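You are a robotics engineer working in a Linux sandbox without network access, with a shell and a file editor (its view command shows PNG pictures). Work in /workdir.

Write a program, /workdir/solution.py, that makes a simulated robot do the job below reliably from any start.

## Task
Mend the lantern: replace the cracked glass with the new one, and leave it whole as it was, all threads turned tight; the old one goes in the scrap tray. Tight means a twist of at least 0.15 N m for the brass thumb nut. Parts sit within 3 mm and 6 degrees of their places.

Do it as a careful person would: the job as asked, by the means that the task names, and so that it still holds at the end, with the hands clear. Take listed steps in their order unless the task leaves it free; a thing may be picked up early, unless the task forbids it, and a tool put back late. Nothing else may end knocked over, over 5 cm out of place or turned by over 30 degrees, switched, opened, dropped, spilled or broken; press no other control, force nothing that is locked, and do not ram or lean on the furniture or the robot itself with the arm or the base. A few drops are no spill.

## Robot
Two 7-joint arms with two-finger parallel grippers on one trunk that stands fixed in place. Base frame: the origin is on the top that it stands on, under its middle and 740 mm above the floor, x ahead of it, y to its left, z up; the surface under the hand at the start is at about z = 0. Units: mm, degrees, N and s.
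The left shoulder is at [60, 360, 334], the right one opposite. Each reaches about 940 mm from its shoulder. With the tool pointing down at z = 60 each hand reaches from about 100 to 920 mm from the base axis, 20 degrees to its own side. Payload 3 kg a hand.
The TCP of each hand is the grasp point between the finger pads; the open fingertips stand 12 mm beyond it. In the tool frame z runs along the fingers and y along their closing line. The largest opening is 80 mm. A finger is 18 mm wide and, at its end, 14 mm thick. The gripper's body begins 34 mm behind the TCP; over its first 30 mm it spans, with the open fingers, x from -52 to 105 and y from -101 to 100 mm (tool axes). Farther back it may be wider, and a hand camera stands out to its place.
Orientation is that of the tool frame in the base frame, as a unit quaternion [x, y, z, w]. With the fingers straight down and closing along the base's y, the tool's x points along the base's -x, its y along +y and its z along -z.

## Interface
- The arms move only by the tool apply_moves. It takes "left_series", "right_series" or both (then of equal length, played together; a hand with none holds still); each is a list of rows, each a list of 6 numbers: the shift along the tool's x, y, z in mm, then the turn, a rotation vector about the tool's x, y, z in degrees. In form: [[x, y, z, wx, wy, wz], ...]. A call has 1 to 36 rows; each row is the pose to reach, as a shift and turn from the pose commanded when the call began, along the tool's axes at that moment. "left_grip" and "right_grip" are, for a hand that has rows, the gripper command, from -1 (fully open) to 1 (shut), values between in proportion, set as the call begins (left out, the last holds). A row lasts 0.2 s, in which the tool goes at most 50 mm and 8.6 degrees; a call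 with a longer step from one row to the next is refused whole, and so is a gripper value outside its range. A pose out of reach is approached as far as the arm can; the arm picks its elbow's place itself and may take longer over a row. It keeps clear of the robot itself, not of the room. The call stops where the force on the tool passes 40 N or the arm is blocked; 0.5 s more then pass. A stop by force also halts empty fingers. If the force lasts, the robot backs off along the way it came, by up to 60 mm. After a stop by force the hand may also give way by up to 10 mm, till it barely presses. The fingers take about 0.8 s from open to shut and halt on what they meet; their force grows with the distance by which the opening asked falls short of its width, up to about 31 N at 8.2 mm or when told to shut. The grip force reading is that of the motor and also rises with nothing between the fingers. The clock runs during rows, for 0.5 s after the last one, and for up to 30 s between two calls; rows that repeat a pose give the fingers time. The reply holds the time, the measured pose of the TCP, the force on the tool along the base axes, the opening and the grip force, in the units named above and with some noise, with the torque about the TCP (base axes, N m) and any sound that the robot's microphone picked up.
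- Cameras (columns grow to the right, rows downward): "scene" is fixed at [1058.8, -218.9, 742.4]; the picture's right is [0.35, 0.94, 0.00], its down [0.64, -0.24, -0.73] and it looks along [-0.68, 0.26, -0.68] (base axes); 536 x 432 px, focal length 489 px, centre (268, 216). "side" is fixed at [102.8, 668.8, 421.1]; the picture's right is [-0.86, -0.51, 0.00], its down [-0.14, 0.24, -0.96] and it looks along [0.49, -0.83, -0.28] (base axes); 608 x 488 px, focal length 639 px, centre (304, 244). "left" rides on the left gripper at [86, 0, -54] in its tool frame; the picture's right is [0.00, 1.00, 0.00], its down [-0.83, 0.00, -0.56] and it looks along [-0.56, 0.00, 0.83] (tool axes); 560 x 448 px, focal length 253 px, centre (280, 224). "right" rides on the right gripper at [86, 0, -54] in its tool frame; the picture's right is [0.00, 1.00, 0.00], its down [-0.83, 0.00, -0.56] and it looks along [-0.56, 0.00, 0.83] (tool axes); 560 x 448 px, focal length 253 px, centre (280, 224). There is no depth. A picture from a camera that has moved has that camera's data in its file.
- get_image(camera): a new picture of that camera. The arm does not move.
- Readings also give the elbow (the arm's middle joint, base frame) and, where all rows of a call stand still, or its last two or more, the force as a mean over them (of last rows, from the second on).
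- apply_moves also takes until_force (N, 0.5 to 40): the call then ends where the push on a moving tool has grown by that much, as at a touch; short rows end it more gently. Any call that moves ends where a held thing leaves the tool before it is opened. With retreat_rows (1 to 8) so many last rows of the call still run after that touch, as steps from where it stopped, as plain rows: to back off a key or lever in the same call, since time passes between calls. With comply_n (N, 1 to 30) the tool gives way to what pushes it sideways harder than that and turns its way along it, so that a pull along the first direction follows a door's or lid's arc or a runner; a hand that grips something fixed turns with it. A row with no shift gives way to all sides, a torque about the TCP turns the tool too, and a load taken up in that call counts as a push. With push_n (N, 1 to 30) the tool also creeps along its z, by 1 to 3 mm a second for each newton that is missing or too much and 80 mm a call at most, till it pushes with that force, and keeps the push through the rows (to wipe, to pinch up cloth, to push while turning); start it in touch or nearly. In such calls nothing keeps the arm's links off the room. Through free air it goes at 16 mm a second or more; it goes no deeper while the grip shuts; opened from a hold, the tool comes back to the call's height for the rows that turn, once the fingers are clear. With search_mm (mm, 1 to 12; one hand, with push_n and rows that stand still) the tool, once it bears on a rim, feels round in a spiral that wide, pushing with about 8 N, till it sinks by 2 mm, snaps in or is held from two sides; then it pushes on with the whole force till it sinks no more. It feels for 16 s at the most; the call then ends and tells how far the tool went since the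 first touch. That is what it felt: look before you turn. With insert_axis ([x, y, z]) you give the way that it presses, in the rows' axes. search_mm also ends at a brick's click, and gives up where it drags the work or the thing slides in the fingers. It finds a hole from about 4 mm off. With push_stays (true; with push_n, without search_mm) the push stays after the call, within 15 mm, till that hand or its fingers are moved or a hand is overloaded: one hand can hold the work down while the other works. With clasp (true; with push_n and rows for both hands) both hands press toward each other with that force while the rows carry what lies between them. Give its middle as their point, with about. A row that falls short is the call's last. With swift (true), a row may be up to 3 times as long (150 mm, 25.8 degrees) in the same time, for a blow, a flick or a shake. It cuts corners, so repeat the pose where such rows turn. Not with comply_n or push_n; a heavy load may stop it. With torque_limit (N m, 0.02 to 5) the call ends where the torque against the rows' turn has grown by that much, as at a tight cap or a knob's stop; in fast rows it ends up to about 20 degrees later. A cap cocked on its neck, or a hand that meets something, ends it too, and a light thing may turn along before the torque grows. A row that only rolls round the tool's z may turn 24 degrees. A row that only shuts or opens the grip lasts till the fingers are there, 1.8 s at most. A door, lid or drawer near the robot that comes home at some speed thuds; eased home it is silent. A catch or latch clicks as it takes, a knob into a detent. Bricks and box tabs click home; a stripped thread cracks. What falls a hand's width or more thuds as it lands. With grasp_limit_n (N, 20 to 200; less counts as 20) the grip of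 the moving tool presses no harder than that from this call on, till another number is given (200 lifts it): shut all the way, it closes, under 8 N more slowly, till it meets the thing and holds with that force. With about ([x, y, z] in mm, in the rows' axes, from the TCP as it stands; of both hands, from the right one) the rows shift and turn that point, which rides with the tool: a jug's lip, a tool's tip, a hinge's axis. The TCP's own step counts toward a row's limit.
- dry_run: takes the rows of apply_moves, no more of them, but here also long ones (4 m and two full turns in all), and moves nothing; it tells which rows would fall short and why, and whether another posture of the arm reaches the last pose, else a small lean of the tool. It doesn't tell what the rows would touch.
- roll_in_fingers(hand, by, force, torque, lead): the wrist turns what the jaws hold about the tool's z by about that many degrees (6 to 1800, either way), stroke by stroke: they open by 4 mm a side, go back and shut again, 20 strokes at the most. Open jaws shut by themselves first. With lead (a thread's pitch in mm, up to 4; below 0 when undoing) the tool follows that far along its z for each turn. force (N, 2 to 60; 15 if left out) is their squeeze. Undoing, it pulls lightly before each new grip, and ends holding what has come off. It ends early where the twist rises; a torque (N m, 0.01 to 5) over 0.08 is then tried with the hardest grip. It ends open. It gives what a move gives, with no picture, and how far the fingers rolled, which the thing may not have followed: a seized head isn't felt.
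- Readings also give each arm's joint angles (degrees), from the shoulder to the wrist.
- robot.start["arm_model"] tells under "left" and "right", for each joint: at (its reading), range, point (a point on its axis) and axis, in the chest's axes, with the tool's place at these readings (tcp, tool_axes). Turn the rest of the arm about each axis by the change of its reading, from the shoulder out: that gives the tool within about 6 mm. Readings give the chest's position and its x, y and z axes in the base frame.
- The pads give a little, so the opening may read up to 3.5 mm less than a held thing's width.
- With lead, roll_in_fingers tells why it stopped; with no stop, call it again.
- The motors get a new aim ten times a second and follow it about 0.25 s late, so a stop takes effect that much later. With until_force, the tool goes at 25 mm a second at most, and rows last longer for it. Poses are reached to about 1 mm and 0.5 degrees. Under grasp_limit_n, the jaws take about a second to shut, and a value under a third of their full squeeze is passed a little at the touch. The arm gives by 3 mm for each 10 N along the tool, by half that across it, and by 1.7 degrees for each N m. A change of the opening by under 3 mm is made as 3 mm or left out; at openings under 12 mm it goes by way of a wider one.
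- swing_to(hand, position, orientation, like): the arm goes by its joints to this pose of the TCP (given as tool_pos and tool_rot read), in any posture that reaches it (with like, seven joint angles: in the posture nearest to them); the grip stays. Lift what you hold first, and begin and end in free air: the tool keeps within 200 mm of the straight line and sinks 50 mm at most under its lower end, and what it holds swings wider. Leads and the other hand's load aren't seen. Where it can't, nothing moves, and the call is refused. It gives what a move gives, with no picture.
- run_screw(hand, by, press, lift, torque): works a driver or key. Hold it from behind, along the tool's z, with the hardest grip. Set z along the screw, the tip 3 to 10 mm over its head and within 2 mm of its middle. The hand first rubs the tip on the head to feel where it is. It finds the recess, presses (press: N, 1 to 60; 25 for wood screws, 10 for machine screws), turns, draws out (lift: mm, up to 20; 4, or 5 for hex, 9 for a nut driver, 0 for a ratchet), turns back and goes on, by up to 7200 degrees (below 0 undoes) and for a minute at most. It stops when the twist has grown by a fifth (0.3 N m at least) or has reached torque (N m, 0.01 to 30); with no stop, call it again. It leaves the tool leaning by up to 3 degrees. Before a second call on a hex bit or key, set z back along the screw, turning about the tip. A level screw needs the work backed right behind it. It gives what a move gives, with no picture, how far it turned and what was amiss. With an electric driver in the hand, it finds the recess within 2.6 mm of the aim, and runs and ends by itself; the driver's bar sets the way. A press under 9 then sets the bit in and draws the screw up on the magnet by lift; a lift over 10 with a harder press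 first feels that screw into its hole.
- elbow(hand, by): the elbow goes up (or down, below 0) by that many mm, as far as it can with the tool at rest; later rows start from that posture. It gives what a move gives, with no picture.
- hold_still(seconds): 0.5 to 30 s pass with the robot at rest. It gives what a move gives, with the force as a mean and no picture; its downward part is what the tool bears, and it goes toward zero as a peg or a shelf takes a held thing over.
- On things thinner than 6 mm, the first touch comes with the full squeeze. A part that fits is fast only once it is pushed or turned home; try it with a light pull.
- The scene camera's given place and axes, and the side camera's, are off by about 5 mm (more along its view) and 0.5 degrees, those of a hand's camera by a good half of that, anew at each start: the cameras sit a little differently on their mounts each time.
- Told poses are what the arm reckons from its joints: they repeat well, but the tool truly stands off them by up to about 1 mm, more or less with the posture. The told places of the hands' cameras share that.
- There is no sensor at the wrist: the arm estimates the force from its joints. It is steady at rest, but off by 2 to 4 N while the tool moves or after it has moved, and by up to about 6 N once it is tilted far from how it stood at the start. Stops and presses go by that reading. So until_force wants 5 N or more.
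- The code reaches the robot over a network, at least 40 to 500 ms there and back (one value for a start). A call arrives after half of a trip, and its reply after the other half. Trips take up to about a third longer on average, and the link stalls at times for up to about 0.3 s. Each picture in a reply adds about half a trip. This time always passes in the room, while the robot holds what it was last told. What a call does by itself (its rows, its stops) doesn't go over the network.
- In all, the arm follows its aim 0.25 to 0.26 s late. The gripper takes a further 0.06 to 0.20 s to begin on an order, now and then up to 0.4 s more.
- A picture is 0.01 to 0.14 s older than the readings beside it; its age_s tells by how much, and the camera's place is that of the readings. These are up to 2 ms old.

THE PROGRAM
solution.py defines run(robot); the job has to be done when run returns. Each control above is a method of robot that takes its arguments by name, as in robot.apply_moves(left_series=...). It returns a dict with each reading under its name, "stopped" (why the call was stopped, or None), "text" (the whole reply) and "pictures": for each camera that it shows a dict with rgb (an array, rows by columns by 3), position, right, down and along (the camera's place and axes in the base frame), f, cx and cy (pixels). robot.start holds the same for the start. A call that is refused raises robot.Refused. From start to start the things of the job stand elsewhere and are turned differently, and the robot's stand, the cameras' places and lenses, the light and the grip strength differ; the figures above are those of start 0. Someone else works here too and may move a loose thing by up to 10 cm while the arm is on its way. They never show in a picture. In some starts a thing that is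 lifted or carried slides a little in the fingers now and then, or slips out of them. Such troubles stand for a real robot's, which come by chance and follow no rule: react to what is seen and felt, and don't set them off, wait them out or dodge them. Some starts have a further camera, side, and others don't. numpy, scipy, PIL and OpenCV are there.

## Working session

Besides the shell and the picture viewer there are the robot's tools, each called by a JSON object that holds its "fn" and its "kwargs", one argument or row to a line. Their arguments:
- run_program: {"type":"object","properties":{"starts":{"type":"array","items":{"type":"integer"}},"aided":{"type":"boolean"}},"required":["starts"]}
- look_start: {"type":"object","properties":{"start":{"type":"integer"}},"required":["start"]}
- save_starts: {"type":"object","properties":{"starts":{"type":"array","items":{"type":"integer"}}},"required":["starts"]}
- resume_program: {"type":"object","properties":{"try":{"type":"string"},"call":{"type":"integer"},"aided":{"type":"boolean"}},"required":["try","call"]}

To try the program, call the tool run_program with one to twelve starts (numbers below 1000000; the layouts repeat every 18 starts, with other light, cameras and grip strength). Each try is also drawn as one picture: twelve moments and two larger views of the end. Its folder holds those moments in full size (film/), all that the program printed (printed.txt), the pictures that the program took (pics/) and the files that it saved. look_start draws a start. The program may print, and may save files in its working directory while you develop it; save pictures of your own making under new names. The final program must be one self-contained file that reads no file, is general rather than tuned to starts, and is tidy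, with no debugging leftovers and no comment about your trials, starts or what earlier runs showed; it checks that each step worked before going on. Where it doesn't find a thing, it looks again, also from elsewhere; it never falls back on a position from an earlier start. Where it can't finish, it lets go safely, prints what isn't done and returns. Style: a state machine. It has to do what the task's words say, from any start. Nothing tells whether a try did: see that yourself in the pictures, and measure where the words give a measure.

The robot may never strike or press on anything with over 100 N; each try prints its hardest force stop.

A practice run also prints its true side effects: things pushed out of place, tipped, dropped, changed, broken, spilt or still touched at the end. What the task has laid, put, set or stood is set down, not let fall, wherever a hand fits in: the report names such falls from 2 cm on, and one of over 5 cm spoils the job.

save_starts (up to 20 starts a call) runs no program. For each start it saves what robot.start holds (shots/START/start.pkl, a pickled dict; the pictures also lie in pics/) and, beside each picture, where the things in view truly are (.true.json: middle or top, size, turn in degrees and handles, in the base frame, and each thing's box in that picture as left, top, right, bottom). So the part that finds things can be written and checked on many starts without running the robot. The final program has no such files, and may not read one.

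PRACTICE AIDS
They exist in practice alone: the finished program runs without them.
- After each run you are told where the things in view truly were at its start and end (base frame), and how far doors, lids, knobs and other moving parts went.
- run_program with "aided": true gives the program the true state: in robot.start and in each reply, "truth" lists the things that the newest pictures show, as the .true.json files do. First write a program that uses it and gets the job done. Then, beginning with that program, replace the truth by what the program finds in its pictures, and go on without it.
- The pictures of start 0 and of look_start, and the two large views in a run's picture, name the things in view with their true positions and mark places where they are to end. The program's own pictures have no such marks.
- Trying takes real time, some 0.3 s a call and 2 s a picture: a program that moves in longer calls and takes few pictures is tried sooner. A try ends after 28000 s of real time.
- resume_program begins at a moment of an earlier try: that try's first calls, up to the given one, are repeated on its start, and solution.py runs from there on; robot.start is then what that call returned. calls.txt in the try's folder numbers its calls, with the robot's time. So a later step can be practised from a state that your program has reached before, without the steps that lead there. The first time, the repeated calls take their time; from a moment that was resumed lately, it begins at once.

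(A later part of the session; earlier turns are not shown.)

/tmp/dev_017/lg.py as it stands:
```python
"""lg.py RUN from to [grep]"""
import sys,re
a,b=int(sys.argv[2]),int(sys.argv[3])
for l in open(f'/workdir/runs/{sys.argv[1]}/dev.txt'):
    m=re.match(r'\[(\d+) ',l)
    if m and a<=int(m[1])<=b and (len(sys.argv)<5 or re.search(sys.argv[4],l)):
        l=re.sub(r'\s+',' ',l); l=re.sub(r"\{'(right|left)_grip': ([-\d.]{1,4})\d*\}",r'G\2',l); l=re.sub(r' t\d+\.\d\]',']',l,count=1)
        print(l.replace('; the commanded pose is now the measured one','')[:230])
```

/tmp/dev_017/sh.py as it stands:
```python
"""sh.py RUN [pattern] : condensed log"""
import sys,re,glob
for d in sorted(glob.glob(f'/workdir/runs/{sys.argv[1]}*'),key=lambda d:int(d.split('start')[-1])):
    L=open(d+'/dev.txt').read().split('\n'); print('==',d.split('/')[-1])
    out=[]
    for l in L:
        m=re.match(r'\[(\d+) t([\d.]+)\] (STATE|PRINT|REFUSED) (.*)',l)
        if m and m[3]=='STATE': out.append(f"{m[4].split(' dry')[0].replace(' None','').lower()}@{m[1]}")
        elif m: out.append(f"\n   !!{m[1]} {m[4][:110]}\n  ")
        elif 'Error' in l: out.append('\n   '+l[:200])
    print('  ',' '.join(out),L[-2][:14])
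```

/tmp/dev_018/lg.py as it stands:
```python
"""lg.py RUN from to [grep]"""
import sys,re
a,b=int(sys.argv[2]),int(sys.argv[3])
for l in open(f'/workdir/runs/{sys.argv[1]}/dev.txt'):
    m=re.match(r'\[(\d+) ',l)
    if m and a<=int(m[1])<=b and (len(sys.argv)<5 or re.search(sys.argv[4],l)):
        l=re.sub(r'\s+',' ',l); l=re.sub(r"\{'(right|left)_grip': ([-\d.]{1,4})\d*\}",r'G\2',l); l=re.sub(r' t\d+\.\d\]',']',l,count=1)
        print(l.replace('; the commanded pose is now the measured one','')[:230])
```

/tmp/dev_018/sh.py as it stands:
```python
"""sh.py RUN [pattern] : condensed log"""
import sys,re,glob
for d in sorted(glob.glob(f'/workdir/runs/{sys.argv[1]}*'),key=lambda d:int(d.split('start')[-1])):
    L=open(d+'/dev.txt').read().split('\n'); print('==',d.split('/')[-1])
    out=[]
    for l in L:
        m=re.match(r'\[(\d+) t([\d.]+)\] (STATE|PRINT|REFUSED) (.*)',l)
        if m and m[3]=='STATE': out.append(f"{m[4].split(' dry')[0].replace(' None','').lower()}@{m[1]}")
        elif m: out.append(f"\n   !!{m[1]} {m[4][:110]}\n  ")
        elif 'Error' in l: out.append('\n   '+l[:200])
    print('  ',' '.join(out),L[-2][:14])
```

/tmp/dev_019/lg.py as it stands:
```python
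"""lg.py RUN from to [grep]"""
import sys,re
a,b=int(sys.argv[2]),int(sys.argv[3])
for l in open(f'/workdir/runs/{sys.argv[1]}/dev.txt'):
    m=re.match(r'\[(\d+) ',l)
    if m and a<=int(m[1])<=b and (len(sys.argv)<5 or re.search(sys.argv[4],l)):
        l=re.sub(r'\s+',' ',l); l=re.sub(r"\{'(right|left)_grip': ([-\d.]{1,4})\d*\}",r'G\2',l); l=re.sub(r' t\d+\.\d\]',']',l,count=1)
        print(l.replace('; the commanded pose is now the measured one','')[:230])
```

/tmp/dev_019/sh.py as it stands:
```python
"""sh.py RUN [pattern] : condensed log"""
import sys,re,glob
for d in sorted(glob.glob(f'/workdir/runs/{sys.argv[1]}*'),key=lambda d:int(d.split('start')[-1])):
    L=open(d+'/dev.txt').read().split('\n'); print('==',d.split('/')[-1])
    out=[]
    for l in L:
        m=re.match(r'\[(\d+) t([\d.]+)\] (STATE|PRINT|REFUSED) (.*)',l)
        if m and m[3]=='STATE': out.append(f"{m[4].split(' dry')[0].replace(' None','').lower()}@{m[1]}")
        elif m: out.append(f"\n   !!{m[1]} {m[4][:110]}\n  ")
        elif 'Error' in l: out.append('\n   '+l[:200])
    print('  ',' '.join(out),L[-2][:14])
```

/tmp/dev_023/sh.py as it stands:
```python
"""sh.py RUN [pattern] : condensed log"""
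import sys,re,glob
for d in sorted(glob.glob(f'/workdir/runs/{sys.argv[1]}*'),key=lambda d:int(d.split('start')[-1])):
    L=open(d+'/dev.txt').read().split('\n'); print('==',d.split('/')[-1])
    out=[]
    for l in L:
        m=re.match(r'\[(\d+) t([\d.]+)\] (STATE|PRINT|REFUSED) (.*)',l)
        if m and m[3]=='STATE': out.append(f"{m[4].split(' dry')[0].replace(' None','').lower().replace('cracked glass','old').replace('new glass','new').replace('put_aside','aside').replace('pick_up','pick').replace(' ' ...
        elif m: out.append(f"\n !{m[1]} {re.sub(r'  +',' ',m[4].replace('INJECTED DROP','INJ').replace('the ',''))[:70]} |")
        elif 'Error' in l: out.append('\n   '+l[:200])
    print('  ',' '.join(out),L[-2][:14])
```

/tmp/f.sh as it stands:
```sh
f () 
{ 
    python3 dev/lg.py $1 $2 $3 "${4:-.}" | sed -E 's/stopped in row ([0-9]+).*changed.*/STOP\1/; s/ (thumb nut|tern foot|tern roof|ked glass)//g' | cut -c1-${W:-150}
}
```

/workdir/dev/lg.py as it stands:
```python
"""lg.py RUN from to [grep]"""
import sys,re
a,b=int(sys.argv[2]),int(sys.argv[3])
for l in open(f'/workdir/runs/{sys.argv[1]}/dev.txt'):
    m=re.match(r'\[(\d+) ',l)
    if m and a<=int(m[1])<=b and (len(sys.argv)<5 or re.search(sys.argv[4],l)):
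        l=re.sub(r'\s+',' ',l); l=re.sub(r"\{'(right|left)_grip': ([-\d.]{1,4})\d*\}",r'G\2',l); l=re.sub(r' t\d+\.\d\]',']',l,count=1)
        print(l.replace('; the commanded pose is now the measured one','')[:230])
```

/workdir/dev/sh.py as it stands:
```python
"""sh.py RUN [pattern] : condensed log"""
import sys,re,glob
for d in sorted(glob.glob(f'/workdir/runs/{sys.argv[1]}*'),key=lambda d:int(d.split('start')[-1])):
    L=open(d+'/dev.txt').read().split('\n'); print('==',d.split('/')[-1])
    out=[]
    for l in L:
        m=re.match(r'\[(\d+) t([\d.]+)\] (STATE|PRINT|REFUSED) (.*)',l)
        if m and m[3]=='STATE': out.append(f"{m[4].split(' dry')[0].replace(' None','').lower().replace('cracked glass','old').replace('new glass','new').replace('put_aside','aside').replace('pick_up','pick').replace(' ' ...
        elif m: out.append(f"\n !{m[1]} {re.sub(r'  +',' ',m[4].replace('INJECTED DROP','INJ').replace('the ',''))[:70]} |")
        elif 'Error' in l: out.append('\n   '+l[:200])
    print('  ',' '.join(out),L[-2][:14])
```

```bash
cd /workdir; ls runs; cat dev/f.sh; python3 dev/sh.py 026 | cut -c1-220 | head -150
```

```text
019_start0
019_start1
019_start11
019_start13
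019_start2
019_start3
019_start4
019_start5
019_start7
019_start8
020_start7
021_start7
022_start7
023_start10
023_start12
023_start14
023_start15
023_start16
023_start17
023_start6
023_start7
023_start9
024_start36
024_start39
024_start42
024_start43
024_start45
024_start46
024_start48
024_start50
024_start51
024_start52
024_start53
024_start61
025_start115
025_start133
025_start54
025_start55
025_start56
025_start57
025_start58
025_start59
025_start62
025_start65
025_start79
025_start97
026_start115
026_start60
026_start63
026_start64
026_start66
026_start67
026_start68
026_start69
026_start70
026_start71
026_start79
026_start97
f () { python3 /workdir/dev/lg.py $1 $2 $3 "${4:-.}" | sed -E 's/stopped in row ([0-9]+).*changed.*/STOP\1/; s/ (thumb nut|tern foot|tern roof|ked glass)//g' | cut -c1-${W:-150}; }
== 026_start60
   survey@0 unscrew:nut@24 aside:nut@153 unscrew:nut@162 aside:nut@289 pick:roof@299 aside:roof@311 
 !315 INJ roof [435.5, 144.5, 127.0] | 
 !316 PUT_ASIDE: roof left fingers | search:roof@318 
 !336 noted roof TABLE [436.3 143.8 1.5] tilt 0 axis 0 tern roof [436.0, 144 | pick:old@336 scrap:old@348 
 !352 INJ cracked glass [507.3, -44.8, 281.7] | 
 !353 SCRAP: cracked glass left fingers | search:old@355 
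 !373 noted cracked glass ASTRAY [510.7 -84. 72.5] tilt 4 axis -43 glass [32 | pick:old@373 scrap:old@383 pick:new@393 seat_glass:new@407 pick:roof@418 seat_roof:roof@432 pick:nut@448 set_nut:nut@464 tighten:nut@481 pick
 !681 SET_NUT: nut left fingers | search:nut@683 
 !701 noted nut TABLE [272. 20.7 6. ] tilt 0 axis 0 thumb nut [271.0, 21.0,  | pick:nut@701 set_nut:nut@715 tighten:nut@730 inspect@906 done@915 
 !915 The lantern is mended, and cracked glass is in tray. | [915 t1391.4] 
== 026_start63
   survey@0 unscrew:nut@24 aside:nut@167 unscrew:nut@177 aside:nut@302 pick:roof@311 aside:roof@323 pick:old@332 scrap:old@346 pick:new@356 seat_glass:new@369 
 !373 INJ new glass [497.1, 79.2, 137.9] | 
 !374 SEAT_GLASS: new glass left fingers | search:new@376 
 !394 noted new glass TABLE [496.6 78.9 55. ] tilt 0 axis 0 glass [497.0, 80 | pick:new@394 seat_glass:new@408 pick:roof@419 seat_roof:roof@433 pick:nut@449 set_nut:nut@461 tighten:nut@478 pick:nut@644 set_nut:nut@658 ti
 !845 The lantern is mended, and cracked glass is in tray. | [845 t1295.3] 
== 026_start64
   survey@0 unscrew:nut@24 aside:nut@157 unscrew:nut@167 aside:nut@292 pick:roof@302 aside:roof@316 pick:old@325 scrap:old@337 pick:new@347 seat_glass:new@361 
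 !365 INJ new glass [465.9, 42.4, 250.2] | 
 !366 SEAT_GLASS: new glass left fingers | search:new@368 
 !386 noted new glass ASTRAY [476.6 118.7 28.5] tilt 90 axis 83 glass [476.0 | pick:new@386 aside:new@398 
 !400 PUT_ASIDE: right arm did not get there: stopped in row 26 (right hand) | aside:new@401 
 !409 PUT_ASIDE: right arm did not get there: out of reach | pick:new@410 seat_glass:new@422 pick:roof@431 seat_roof:roof@448 pick:nut@464 set_nut:nut@474 
 !478 INJ nut [662.6, -23.1, 69.5] | 
 !479 SET_NUT: nut left fingers | search:nut@481 
 !499 noted nut TABLE [662.9 -23.6 6. ] tilt 0 axis 0 thumb nut [313.0, 204. | pick:nut@499 set_nut:nut@513 tighten:nut@529 pick:nut@767 set_nut:nut@781 tighten:nut@797 inspect@1017 done@1026 
 !1026 The lantern is mended, and cracked glass is in tray. | [1026 t1585.6]
== 026_start66
   survey@0 unscrew:nut@24 aside:nut@185 unscrew:nut@194 aside:nut@319 pick:roof@329 aside:roof@343 pick:old@352 scrap:old@366 pick:new@376 seat_glass:new@390 
 !394 INJ new glass [395.7, 42.5, 173.2] | 
 !395 SEAT_GLASS: new glass left fingers | search:new@397 
 !415 noted new glass ASTRAY [413.7 128.5 28.6] tilt 90 axis -101 glass [415 | pick:new@415 aside:new@427 
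 !444 PUT_ASIDE: new glass does not stand where it should | search:new@445 
 !473 noted new glass TABLE [383.2 95. 55. ] tilt 0 axis 0 glass [385.0, 95. | pick:new@473 seat_glass:new@487 pick:roof@498 seat_roof:roof@512 pick:nut@528 set_nut:nut@542 tighten:nut@559 pick:nut@838 set_nut:nut@852 
 !856 INJ nut [508.3, -122.5, 157.8] | 
 !857 SET_NUT: nut left fingers | search:nut@859 
 !877 noted nut TABLE [ 507.2 -122.2 6. ] tilt 0 axis 0 thumb nut [509.0, -1 | pick:nut@877 
 !877 PICK_UP: right arm finds no way | pick:nut@878 
 !878 PICK_UP: right arm finds no way | pick:nut@879 
 !891 PICK_UP: left arm finds no way | pick:nut@892 
 !892 PICK_UP: right arm finds no way | pick:nut@893 
 !893 PICK_UP: right arm finds no way | pick:nut@894 
 !894 PICK_UP: left arm finds no way | pick:nut@895 
 !895 PICK_UP: right arm finds no way | pick:nut@896 
 !897 Not done: nut is not tight. | [897 t1579.3] 
== 026_start67
   survey@0 unscrew:nut@24 aside:nut@151 unscrew:nut@160 aside:nut@305 pick:roof@315 aside:roof@327 pick:old@337 scrap:old@351 pick:new@361 seat_glass:new@375 
 !379 INJ new glass [371.1, 26.9, 141.6] | 
 !380 SEAT_GLASS: new glass left fingers | search:new@382 
 !400 noted new glass TABLE [370.3 27.1 55. ] tilt 0 axis 0 glass [371.0, 27 | pick:new@400 seat_glass:new@414 pick:roof@425 seat_roof:roof@439 pick:nut@456 set_nut:nut@470 tighten:nut@486 pick:nut@657 set_nut:nut@671 ti
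 !890 The lantern is mended, and cracked glass is in tray. | [890 t1320.9] 
== 026_start68
   survey@0 unscrew:nut@24 aside:nut@183 unscrew:nut@192 aside:nut@314 pick:roof@323 aside:roof@337 pick:old@346 scrap:old@360 
 !364 INJ cracked glass [415.3, -36.7, 282.9] | 
 !365 SCRAP: cracked glass left fingers | search:old@367 
 !430 noted cracked glass ASTRAY [501.5 63.7 25.1] tilt 88 axis 152 glass [3 | pick:old@430 aside:old@441 pick:old@473 scrap:old@487 pick:new@497 seat_glass:new@507 pick:roof@518 seat_roof:roof@532 pick:nut@547 set_nut:n
 !1038 The lantern is mended, and cracked glass is in tray. | [1038 t1391.3]
== 026_start69
   survey@0 unscrew:nut@24 aside:nut@149 unscrew:nut@159 aside:nut@283 pick:roof@292 aside:roof@306 pick:old@315 scrap:old@329 pick:new@339 seat_glass:new@351 
 !355 INJ new glass [525.4, 21.3, 140.2] | 
 !356 SEAT_GLASS: new glass left fingers | search:new@358 
 !376 noted new glass TABLE [525.9 20.4 55. ] tilt 0 axis 0 glass [526.0, 22 | pick:new@376 seat_glass:new@388 pick:roof@399 seat_roof:roof@411 
 !417 INJ roof [500.3, -52.4, 227.5] | 
 !418 SEAT_ROOF: roof left fingers | search:roof@420 
 !438 noted roof ASTRAY [479.9 -60.9 65. ] tilt 111 axis -110 tern roof [490 | pick:roof@438 
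 !438 PICK_UP: right arm finds no way | search:roof@439 
 !457 noted roof ASTRAY [479.7 -60.6 64.7] tilt 111 axis -110 tern roof [490 | pick:roof@457 
 !457 PICK_UP: right arm finds no way | search:roof@458 
 !476 noted roof ASTRAY [480. -60.8 64.5] tilt 111 axis -110 tern roof [490. | pick:roof@476 
 !476 PICK_UP: left arm finds no way | search:roof@477 
 !495 noted roof ASTRAY [479.7 -60.9 64.8] tilt 111 axis -110 tern roof [490 | pick:roof@495 
 !495 PICK_UP: right arm finds no way | search:roof@496 
 !514 noted roof ASTRAY [479.6 -60.9 65.2] tilt 111 axis -110 tern roof [490 | pick:roof@514 
 !514 PICK_UP: right arm finds no way | search:roof@515 
 !533 noted roof ASTRAY [479.9 -60.7 64.8] tilt 111 axis -110 tern roof [490 | pick:roof@533 
 !533 PICK_UP: left arm finds no way | search:roof@534 
 !552 noted roof ASTRAY [479.9 -60.8 64.6] tilt 111 axis -110 tern roof [490 | pick:roof@552 
 !552 PICK_UP: right arm finds no way | search:roof@553 
 !571 noted roof ASTRAY [480. -60.8 64.5] tilt 111 axis -110 tern roof [490. | pick:roof@571 
 !572 Not done: roof is not in its place; nut is not tight; nut is not tight | [572 t894.1] P
== 026_start70
   survey@0 unscrew:nut@24 aside:nut@153 unscrew:nut@163 aside:nut@283 pick:roof@292 aside:roof@306 pick:old@315 scrap:old@327 pick:new@337 seat_glass:new@351 pick:roof@362 seat_roof:roof@375 pick:nut@391 set_nut:nut@405
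 !799 The lantern is mended, and cracked glass is in tray. | [799 t1328.8] 
== 026_start71
   survey@0 unscrew:nut@24 aside:nut@183 unscrew:nut@193 aside:nut@316 pick:roof@325 aside:roof@337 pick:old@346 scrap:old@360 pick:new@370 seat_glass:new@382 
 !386 INJ new glass [203.7, -44.6, 158.3] | 
 !387 SEAT_GLASS: new glass left fingers | search:new@389 
 !407 noted new glass TABLE [202.5 -44.4 55. ] tilt 0 axis 0 glass [203.0, - | pick:new@407 seat_glass:new@418 pick:roof@430 seat_roof:roof@444 pick:nut@460 set_nut:nut@473 tighten:nut@490 pick:nut@713 set_nut:nut@725 ti
 !926 The lantern is mended, and cracked glass is in tray. | [926 t1228.7] 
== 026_start79
   survey@0 unscrew:nut@90 aside:nut@216 
 !218 PUT_ASIDE: nut left fingers | search:nut@220 
 !238 noted nut TABLE [182.1 167.4 6. ] tilt 0 axis 0 thumb nut [181.0, 168. | unscrew:nut@238 aside:nut@401 pick:roof@411 aside:roof@425 pick:old@435 aside:old@451 pick:old@461 scrap:old@486 pick:new@496 seat_glass:new@
 !602 swing_to it found no way there; nothing moved | 
 !602 SEAT_GLASS: swing_to was refused: it found no way there; nothing moved | seat_glass:new@604 
 !622 swing_to it found no way there; nothing moved | 
 !622 SEAT_GLASS: swing_to was refused: it found no way there; nothing moved | seat_glass:new@624 
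 !642 swing_to it found no way there; nothing moved | 
 !642 SEAT_GLASS: swing_to was refused: it found no way there; nothing moved | seat_glass:new@644 
 !662 swing_to it found no way there; nothing moved | 
 !662 SEAT_GLASS: swing_to was refused: it found no way there; nothing moved | seat_glass:new@664 
 !682 swing_to it found no way there; nothing moved | 
 !682 SEAT_GLASS: swing_to was refused: it found no way there; nothing moved | seat_glass:new@684 
 !702 swing_to it found no way there; nothing moved | 
 !702 SEAT_GLASS: swing_to was refused: it found no way there; nothing moved | seat_glass:new@704 
 !722 swing_to it found no way there; nothing moved | 
 !722 SEAT_GLASS: swing_to was refused: it found no way there; nothing moved | seat_glass:new@724 
 !753 Not done: new glass is not in its place; roof is not in its place; nut | [753 t695.4] P
== 026_start97
   survey@0 unscrew:nut@90 aside:nut@219 unscrew:nut@229 aside:nut@395 pick:roof@404 aside:roof@417 pick:old@427 aside:old@441 pick:old@452 scrap:old@476 pick:new@492 seat_glass:new@511 pick:roof@624 seat_roof:roof@634 p
 !1339 The lantern is mended, and cracked glass is in tray. | [1339 t1543.8]
== 026_start115
   survey@0 unscrew:nut@90 aside:nut@217 unscrew:nut@227 aside:nut@393 
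 !395 PUT_ASIDE: nut left fingers | search:nut@397 
 !415 noted nut TABLE [187.1 186.3 6. ] tilt 0 axis 0 thumb nut [190.0, -54. | pick:roof@415 aside:roof@430 pick:old@441 aside:old@455 pick:old@465 scrap:old@490 pick:new@501 seat_glass:new@517 
 !615 swing_to it found no way there; nothing moved | 
 !615 SEAT_GLASS: swing_to was refused: it found no way there; nothing moved | seat_glass:new@617 pick:roof@643 
 !645 PICK_UP: right arm did not get there: out of reach | pick:roof@647 seat_roof:roof@657 pick:nut@682 
 !690 PICK_UP: nut does not stand where it should | search:nut@692 
 !710 noted nut TABLE [277.2 -24.4 6. ] tilt 0 axis 0 thumb nut [278.0, -24. | pick:nut@710 
 !710 PICK_UP: right arm finds no way | pick:nut@711 
 !711 PICK_UP: left arm finds no way | pick:nut@712 
 !712 PICK_UP: right arm finds no way | pick:nut@713 
 !713 PICK_UP: right arm finds no way | pick:nut@714 
 !714 PICK_UP: left arm finds no way | pick:nut@715 
 !715 PICK_UP: right arm finds no way | pick:nut@716 
 !717 Not done: nut is not tight; nut is not tight. | [717 t795.1] P
```

```bash
cd /workdir; . dev/f.sh; W=210 f 026_start79 496 626 | head -170
```

```text
[496] fit GLASS [75] [336.1 511.2 4. ] y4.1 t0.0 d[-0.1 0.5 0. ] s0.65 ok glass [23.0, 198.0, 55.0] y-44.0 t0 | [336.0, 512.0, 59.0] y147.0 t0 
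[496] STATE PICK_UP new glass dry 92 real 689 cpu 16 
[497] l 7 [336.2 512.5 379.5] y4.1 tilt0.4 F[-1.6, -1.2, 0.3] Tz-0.01 w75.1 g0.0 
[498] l 0 [185.4 947.2 499.9] y77.9 tilt0.1 F[-1.5, 0.1, 0.0] Tz0.1 w75.1 g0.1 
[500] r 33 G-1.0 [ 24.5 196.1 171.5] y-254.3 tilt0.1 F[0.6, 0.4, 1.0] Tz0.27 w79.9 g0.1 
[501] fit GLASS [76] [ 24.1 197.5 0. ] y0.0 t0.0 d[-0.7 0.5 0. ] s0.75 ok glass [23.0, 198.0, 55.0] y-44.0 t0 | [336.0, 512.0, 59.0] y147.0 t0 
[502] r 2 [ 24.1 197. 172.2] y-254.3 tilt0.1 F[0.8, 0.8, -0.1] Tz0.22 w79.9 g0.1 
[503] r 2 [ 23.9 198. 172.1] y-254.3 tilt0.1 F[1.1, 0.2, 0.6] Tz0.15 w79.9 g0.0 
[504] r 2 [ 24.4 197. 172.3] y-254.6 tilt0.2 F[1.2, 1.3, 0.9] Tz0.11 w79.9 g0.1 
[505] r 16 {'until_force': 7.0} [ 23.8 197.2 96.8] y-254.5 tilt0.2 F[-0.9, -0.4, 0.4] Tz0.25 w79.9 g0.1 
[506] fit GLASS [77] [ 24. 197.5 0. ] y0.0 t0.0 d[-0.1 0.1 0. ] s0.85 ok glass [23.0, 198.0, 55.0] y-44.0 t0 | [336.0, 512.0, 59.0] y147.0 t0 
[507] r 2 [ 23.8 197.1 96.8] y-254.6 tilt0.2 F[-0.9, -0.4, 0.5] Tz0.25 w79.9 g0.1 
[508] r 2 [ 23.8 197.1 96.8] y-254.6 tilt0.2 F[-0.9, -0.3, 0.4] Tz0.25 w79.9 g0.0 
[509] r 2 [ 24.7 198.1 97.8] y-254.0 tilt0.3 F[-0.2, -1.3, -0.7] Tz0.25 w79.9 g0.1 
[510] r 1 G1.0 [ 24.7 198.2 97.9] y-254.0 tilt0.3 F[0.0, -1.6, -0.6] Tz0.23 w55.3 g44.0 
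[511] r 5 {'until_force': 12.0} [ 24.7 197.8 113.5] y-254.0 tilt0.3 F[-0.2, -1.9, 0.2] Tz0.08 w55.3 g45.0 
[512] fit GLASS [78] [ 25.3 197.3 15.8] y-254.0 t0.3 d[1.2 0.1 0.2] s0.79 ok glass [24.0, 198.0, 71.0] y-44.0 t0 | [336.0, 512.0, 59.0] y147.0 t0 
[512] STATE SEAT_GLASS new glass dry 93 real 708 cpu 17 
[513] dry r 11/36 at [ 74. 236. 215.] y96 roll-7 to [247. 314. 116.] y68 the other arm 
[514] dry r 7/36 at [ 40. 236. 215.] y102 roll-10 to [247. 314. 116.] y68 the other arm 
[515] dry r 22/36 at [166. 223. 257.] y78 roll2 to [247. 314. 116.] y68 the other arm 
[516] dry r 29/36 at [276. 289. 191.] y67 roll5 to [247. 314. 116.] y68 the other arm 
[517] dry r 12/36 at [ 85. 243. 215.] y88 roll-0 to [247. 314. 116.] y68 the other arm 
[518] dry r 10/36 at [ 64. 228. 215.] y102 roll-12 to [247. 314. 116.] y68 the other arm 
[519] dry r 7/36 at [ 40. 236. 215.] y104 roll-12 to [247. 314. 116.] y68 the other arm 
[520] dry r 7/36 at [ 40. 236. 215.] y100 roll-9 to [247. 314. 116.] y68 the other arm 
[521] dry r 3/36 at [ 53. 221. 115.] y128 roll-37 to [248. 313. 116.] y-112 the robot's body 
[522] dry r 7/36 at [ 40. 236. 215.] y119 roll-27 to [248. 313. 116.] y-112 the other arm 
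[523] dry r 11/36 at [119. 178. 115.] y179 roll-95 to [248. 313. 116.] y-112 the robot's body 
[524] dry r 29/36 at [276. 288. 191.] y-133 roll-156 to [248. 313. 116.] y-112 the other arm 
[525] dry r 2/36 at [ 38. 209. 115.] y130 roll-37 to [248. 313. 116.] y-112 the robot's body 
[526] dry r 8/36 at [ 64. 228. 215.] y102 roll-12 to [248. 313. 116.] y-112 the other arm 
[527] dry r 4/36 at [ 47. 182. 115.] y142 roll-51 to [248. 313. 116.] y-112 the robot's body 
[528] dry r 2/36 at [ 70. 214. 115.] y137 roll-48 to [248. 313. 116.] y-112 the robot's body 
[529] dry r 12/36 at [ 85. 243. 215.] y80 roll8 to [248. 314. 116.] y24 the other arm 
[530] dry r 7/36 at [ 40. 237. 215.] y98 roll-6 to [248. 314. 116.] y24 the other arm 
[531] dry r 19/36 at [166. 223. 186.] y46 roll34 to [248. 314. 116.] y24 the other arm 
[532] dry r 32/36 at [248. 314. 191.] y24 roll51 to [248. 314. 116.] y24 the other arm 
[533] dry r 3/36 at [ 53. 221. 115.] y121 roll-30 to [248. 313. 116.] y-156 the robot's body 
[534] dry r 7/36 at [ 40. 236. 215.] y115 roll-23 to [248. 313. 116.] y-156 the other arm 
[535] dry r 19/36 at [166. 223. 186.] y177 roll-97 to [248. 313. 116.] y-156 the other arm 
[536] dry r 32/36 at [248. 313. 191.] y-156 roll-129 to [248. 313. 116.] y-156 the other arm 
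[537] dry r 11/36 at [ 74. 236. 215.] y93 roll-4 to [248. 314. 116.] y56 the other arm 
[538] dry r 7/36 at [ 40. 236. 215.] y101 roll-9 to [248. 314. 116.] y56 the other arm 
[539] dry r 23/36 at [174. 232. 257.] y68 roll11 to [248. 314. 116.] y56 the other arm 
[540] dry r 29/36 at [276. 289. 191.] y56 roll15 to [248. 314. 116.] y56 the other arm 
[541] dry r 10/36 at [ 64. 228. 215.] y102 roll-12 to [248. 314. 116.] y56 the other arm 
[542] dry r 12/36 at [ 85. 243. 215.] y80 roll7 to [248. 314. 116.] y56 the other arm 
[543] dry r 7/36 at [ 40. 236. 215.] y104 roll-12 to [248. 314. 116.] y56 the other arm 
[544] dry r 7/36 at [ 40. 236. 215.] y98 roll-6 to [248. 314. 116.] y56 the other arm 
[545] dry r 3/36 at [ 53. 221. 115.] y126 roll-36 to [248. 313. 116.] y-124 the robot's body 
[546] dry r 7/36 at [ 40. 236. 215.] y117 roll-26 to [248. 313. 116.] y-124 the other arm 
[547] dry r 19/36 at [166. 223. 186.] y-160 roll-121 to [248. 313. 116.] y-124 the other arm 
[548] dry r 30/36 at [268. 296. 191.] y-137 roll-151 to [248. 313. 116.] y-124 the other arm 
[549] dry r 2/36 at [ 38. 209. 115.] y128 roll-36 to [248. 313. 116.] y-124 the robot's body 
[550] dry r 8/36 at [ 64. 228. 215.] y102 roll-12 to [248. 313. 116.] y-124 the other arm 
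[551] dry r 2/36 at [ 58. 210. 115.] y127 roll-37 to [248. 313. 116.] y-124 the robot's body 
[552] dry r 5/36 at [ 18. 232. 115.] y106 roll-12 to [248. 313. 116.] y-124 the robot's body 
[553] dry r 12/36 at [ 85. 243. 215.] y84 roll4 to [248. 314. 116.] y36 the other arm 
[554] dry r 7/36 at [ 40. 237. 215.] y99 roll-7 to [248. 314. 116.] y36 the other arm 
[555] dry r 21/36 at [166. 223. 239.] y55 roll25 to [248. 314. 116.] y36 the other arm 
[556] dry r 31/36 at [258. 305. 191.] y37 roll37 to [248. 314. 116.] y36 the other arm 
[557] dry r 10/36 at [ 64. 228. 215.] y102 roll-12 to [248. 314. 116.] y36 the other arm 
[558] dry r 12/36 at [ 85. 243. 215.] y68 roll20 to [248. 314. 116.] y36 the other arm 
[559] dry r 7/36 at [ 40. 237. 215.] y104 roll-12 to [248. 314. 116.] y36 the other arm 
[560] dry r 7/36 at [ 40. 237. 215.] y95 roll-3 to [248. 314. 116.] y36 the other arm 
[561] dry r 3/36 at [ 53. 221. 115.] y123 roll-32 to [248. 313. 116.] y-144 the robot's body 
[562] dry r 7/36 at [ 40. 236. 215.] y116 roll-24 to [248. 313. 116.] y-144 the other arm 
[563] dry r 19/36 at [166. 223. 186.] y-174 roll-106 to [248. 313. 116.] y-144 the other arm 
[564] dry r 31/36 at [258. 305. 191.] y-150 roll-137 to [248. 313. 116.] y-144 the other arm 
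[565] dry r 7/36 at [ 40. 236. 215.] y104 roll-12 to [248. 313. 116.] y-144 the other arm 
[566] dry r 7/36 at [ 40. 236. 215.] y127 roll-35 to [248. 313. 116.] y-144 the other arm 
[567] dry r 5/36 at [ 69. 170. 115.] y164 roll-75 to [248. 313. 116.] y-144 the robot's body 
[568] dry r 2/36 at [ 38. 209. 115.] y125 roll-32 to [248. 313. 116.] y-144 the robot's body 
[569] dry r 12/36 at [ 85. 243. 215.] y87 roll1 to [248. 314. 116.] y46 the other arm 
[570] dry r 7/36 at [ 40. 237. 215.] y100 roll-8 to [248. 314. 116.] y46 the other arm 
[571] dry r 21/36 at [166. 223. 239.] y62 roll18 to [248. 314. 116.] y46 the other arm 
[572] dry r 30/36 at [267. 297. 191.] y47 roll26 to [248. 314. 116.] y46 the other arm 
[573] dry r 12/36 at [ 85. 243. 215.] y74 roll14 to [248. 314. 116.] y46 the other arm 
[574] dry r 10/36 at [ 64. 228. 215.] y102 roll-12 to [248. 314. 116.] y46 the other arm 
[575] dry r 7/36 at [ 40. 237. 215.] y96 roll-5 to [248. 314. 116.] y46 the other arm 
[576] dry r 7/36 at [ 40. 237. 215.] y104 roll-12 to [248. 314. 116.] y46 the other arm 
[577] dry r 3/36 at [ 53. 221. 115.] y125 roll-34 to [248. 313. 116.] y-134 the robot's body 
[578] dry r 7/36 at [ 40. 236. 215.] y117 roll-25 to [248. 313. 116.] y-134 the other arm 
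[579] dry r 19/36 at [166. 223. 186.] y-167 roll-113 to [248. 313. 116.] y-134 the other arm 
[580] dry r 30/36 at [268. 296. 191.] y-146 roll-141 to [248. 313. 116.] y-134 the other arm 
[581] dry r 7/36 at [ 40. 236. 215.] y104 roll-12 to [248. 313. 116.] y-134 the other arm 
[582] dry r 7/36 at [ 40. 236. 215.] y129 roll-37 to [248. 313. 116.] y-134 the other arm 
[583] dry r 4/36 at [ 58. 175. 115.] y153 roll-63 to [248. 313. 116.] y-134 the robot's body 
[584] dry r 2/36 at [ 38. 209. 115.] y126 roll-34 to [248. 313. 116.] y-134 the robot's body 
[585] dry r 18/26 at [ 33. 55. 250.] y106 roll-12 to [ 37. -2. 241.] y106 the robot's body 
[586] dry r 5/36 at [-24. 150. 115.] y111 roll-12 to [ 37. -2. 241.] y106 the robot's body 
[587] dry r 29/36 at [ 59. 24. 250.] y102 roll-12 to [ 37. -2. 241.] y106 the robot's body 
[588] dry r 29/36 at [ 33. 56. 250.] y106 roll-12 to [ 37. -2. 241.] y106 the robot's body 
[589] dry r 18/26 at [ 33. 55. 250.] y106 roll-12 to [ 37. -2. 241.] y106 the robot's body 
[590] dry r 18/26 at [ 33. 55. 250.] y106 roll-12 to [ 37. -2. 241.] y106 the robot's body 
[591] dry r 5/36 at [-24. 150. 115.] y111 roll-12 to [ 37. -2. 241.] y106 the robot's body 
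[592] dry r 5/36 at [-24. 150. 115.] y111 roll-12 to [ 37. -2. 241.] y106 the robot's body 
[593] dry r 18/28 at [ 34. 48. 250.] y106 roll-12 to [ 39. -42. 241.] y106 the robot's body 
[594] dry r 5/36 at [-21. 144. 115.] y111 roll-12 to [ 39. -42. 241.] y106 the robot's body 
[595] dry r 28/36 at [ 71. 7. 250.] y100 roll-12 to [ 39. -42. 241.] y106 the robot's body 
[596] dry r 27/36 at [ 33. 59. 250.] y106 roll-12 to [ 39. -42. 241.] y106 the robot's body 
[597] dry r 18/28 at [ 34. 48. 250.] y106 roll-12 to [ 39. -42. 241.] y106 the robot's body 
[598] dry r 18/28 at [ 34. 48. 250.] y106 roll-12 to [ 39. -42. 241.] y106 the robot's body 
[599] dry r 5/36 at [-21. 144. 115.] y111 roll-12 to [ 39. -42. 241.] y106 the robot's body 
[600] dry r 5/36 at [-21. 144. 115.] y111 roll-12 to [ 39. -42. 241.] y106 the robot's body 
[601] l 2 [185.4 947. 500.2] y77.9 tilt0.1 F[-2.3, -0.3, -0.7] Tz0.03 w75.1 g0.0 
[602] REFUSED swing_to it found no way there; nothing moved 
[602] PRINT SEAT_GLASS: swing_to was refused: it found no way there; nothing moved 
[603] r 3 {'until_force': 15.0} [ 25. 198. 123.2] y-254.1 tilt0.3 F[1.1, -1.7, -0.1] Tz-0.01 w55.3 g45.1 
[604] l 3 {'until_force': 15.0} [185.2 947. 509.7] y77.9 tilt0.1 F[-1.6, -0.7, -0.6] Tz-0.06 w75.1 g0.1 
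[604] STATE SEAT_GLASS new glass dry 181 real 764 cpu 20 
[605] dry r 19/27 at [ 34. 55. 250.] y106 roll-12 to [ 37. -2. 241.] y106 the robot's body 
[606] dry r 5/36 at [-23. 151. 124.] y112 roll-12 to [ 37. -2. 241.] y106 the robot's body 
[607] dry r 29/36 at [ 59. 24. 250.] y102 roll-12 to [ 37. -2. 241.] y106 the robot's body 
[608] dry r 29/36 at [ 34. 56. 250.] y106 roll-12 to [ 37. -2. 241.] y106 the robot's body 
[609] dry r 19/27 at [ 34. 55. 250.] y106 roll-12 to [ 37. -2. 241.] y106 the robot's body 
[610] dry r 19/27 at [ 34. 55. 250.] y106 roll-12 to [ 37. -2. 241.] y106 the robot's body 
[611] dry r 5/36 at [-23. 151. 124.] y112 roll-12 to [ 37. -2. 241.] y106 the robot's body 
[612] dry r 5/36 at [-23. 151. 124.] y112 roll-12 to [ 37. -2. 241.] y106 the robot's body 
[613] dry r 19/30 at [ 34. 57. 250.] y106 roll-12 to [ 40. -42. 241.] y106 the robot's body 
[614] dry r 5/36 at [-20. 145. 124.] y111 roll-12 to [ 40. -42. 241.] y106 the robot's body 
[615] dry r 28/36 at [ 71. 7. 250.] y101 roll-12 to [ 40. -42. 241.] y106 the robot's body 
[616] dry r 27/36 at [ 33. 59. 250.] y106 roll-12 to [ 40. -42. 241.] y106 the robot's body 
[617] dry r 19/30 at [ 34. 57. 250.] y106 roll-12 to [ 40. -42. 241.] y106 the robot's body 
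[618] dry r 19/30 at [ 34. 57. 250.] y106 roll-12 to [ 40. -42. 241.] y106 the robot's body 
[619] dry r 5/36 at [-20. 145. 124.] y111 roll-12 to [ 40. -42. 241.] y106 the robot's body 
[620] dry r 5/36 at [-20. 145. 124.] y111 roll-12 to [ 40. -42. 241.] y106 the robot's body 
[621] l 2 [185.2 947. 509.7] y77.9 tilt0.1 F[-1.6, -0.7, -0.7] Tz-0.05 w75.1 g0.1 
[622] REFUSED swing_to it found no way there; nothing moved 
[622] PRINT SEAT_GLASS: swing_to was refused: it found no way there; nothing moved 
[623] r 3 {'until_force': 15.0} [ 24.5 197.9 133.4] y-254.0 tilt0.3 F[1.3, 0.4, -1.2] Tz0.01 w55.3 g44.8 
[624] l 3 {'until_force': 15.0} [185. 946.8 520. ] y77.9 tilt0.1 F[-0.8, 0.9, -2.6] Tz0.03 w75.1 g0.1 
[624] STATE SEAT_GLASS new glass dry 197 real 773 cpu 20 
[625] dry r 17/25 at [ 34. 55. 250.] y106 roll-12 to [ 37. -2. 241.] y106 the robot's body 
[626] dry r 28/36 at [ 67. 32. 250.] y101 roll-12 to [ 37. -2. 241.] y106 the robot's body 
```

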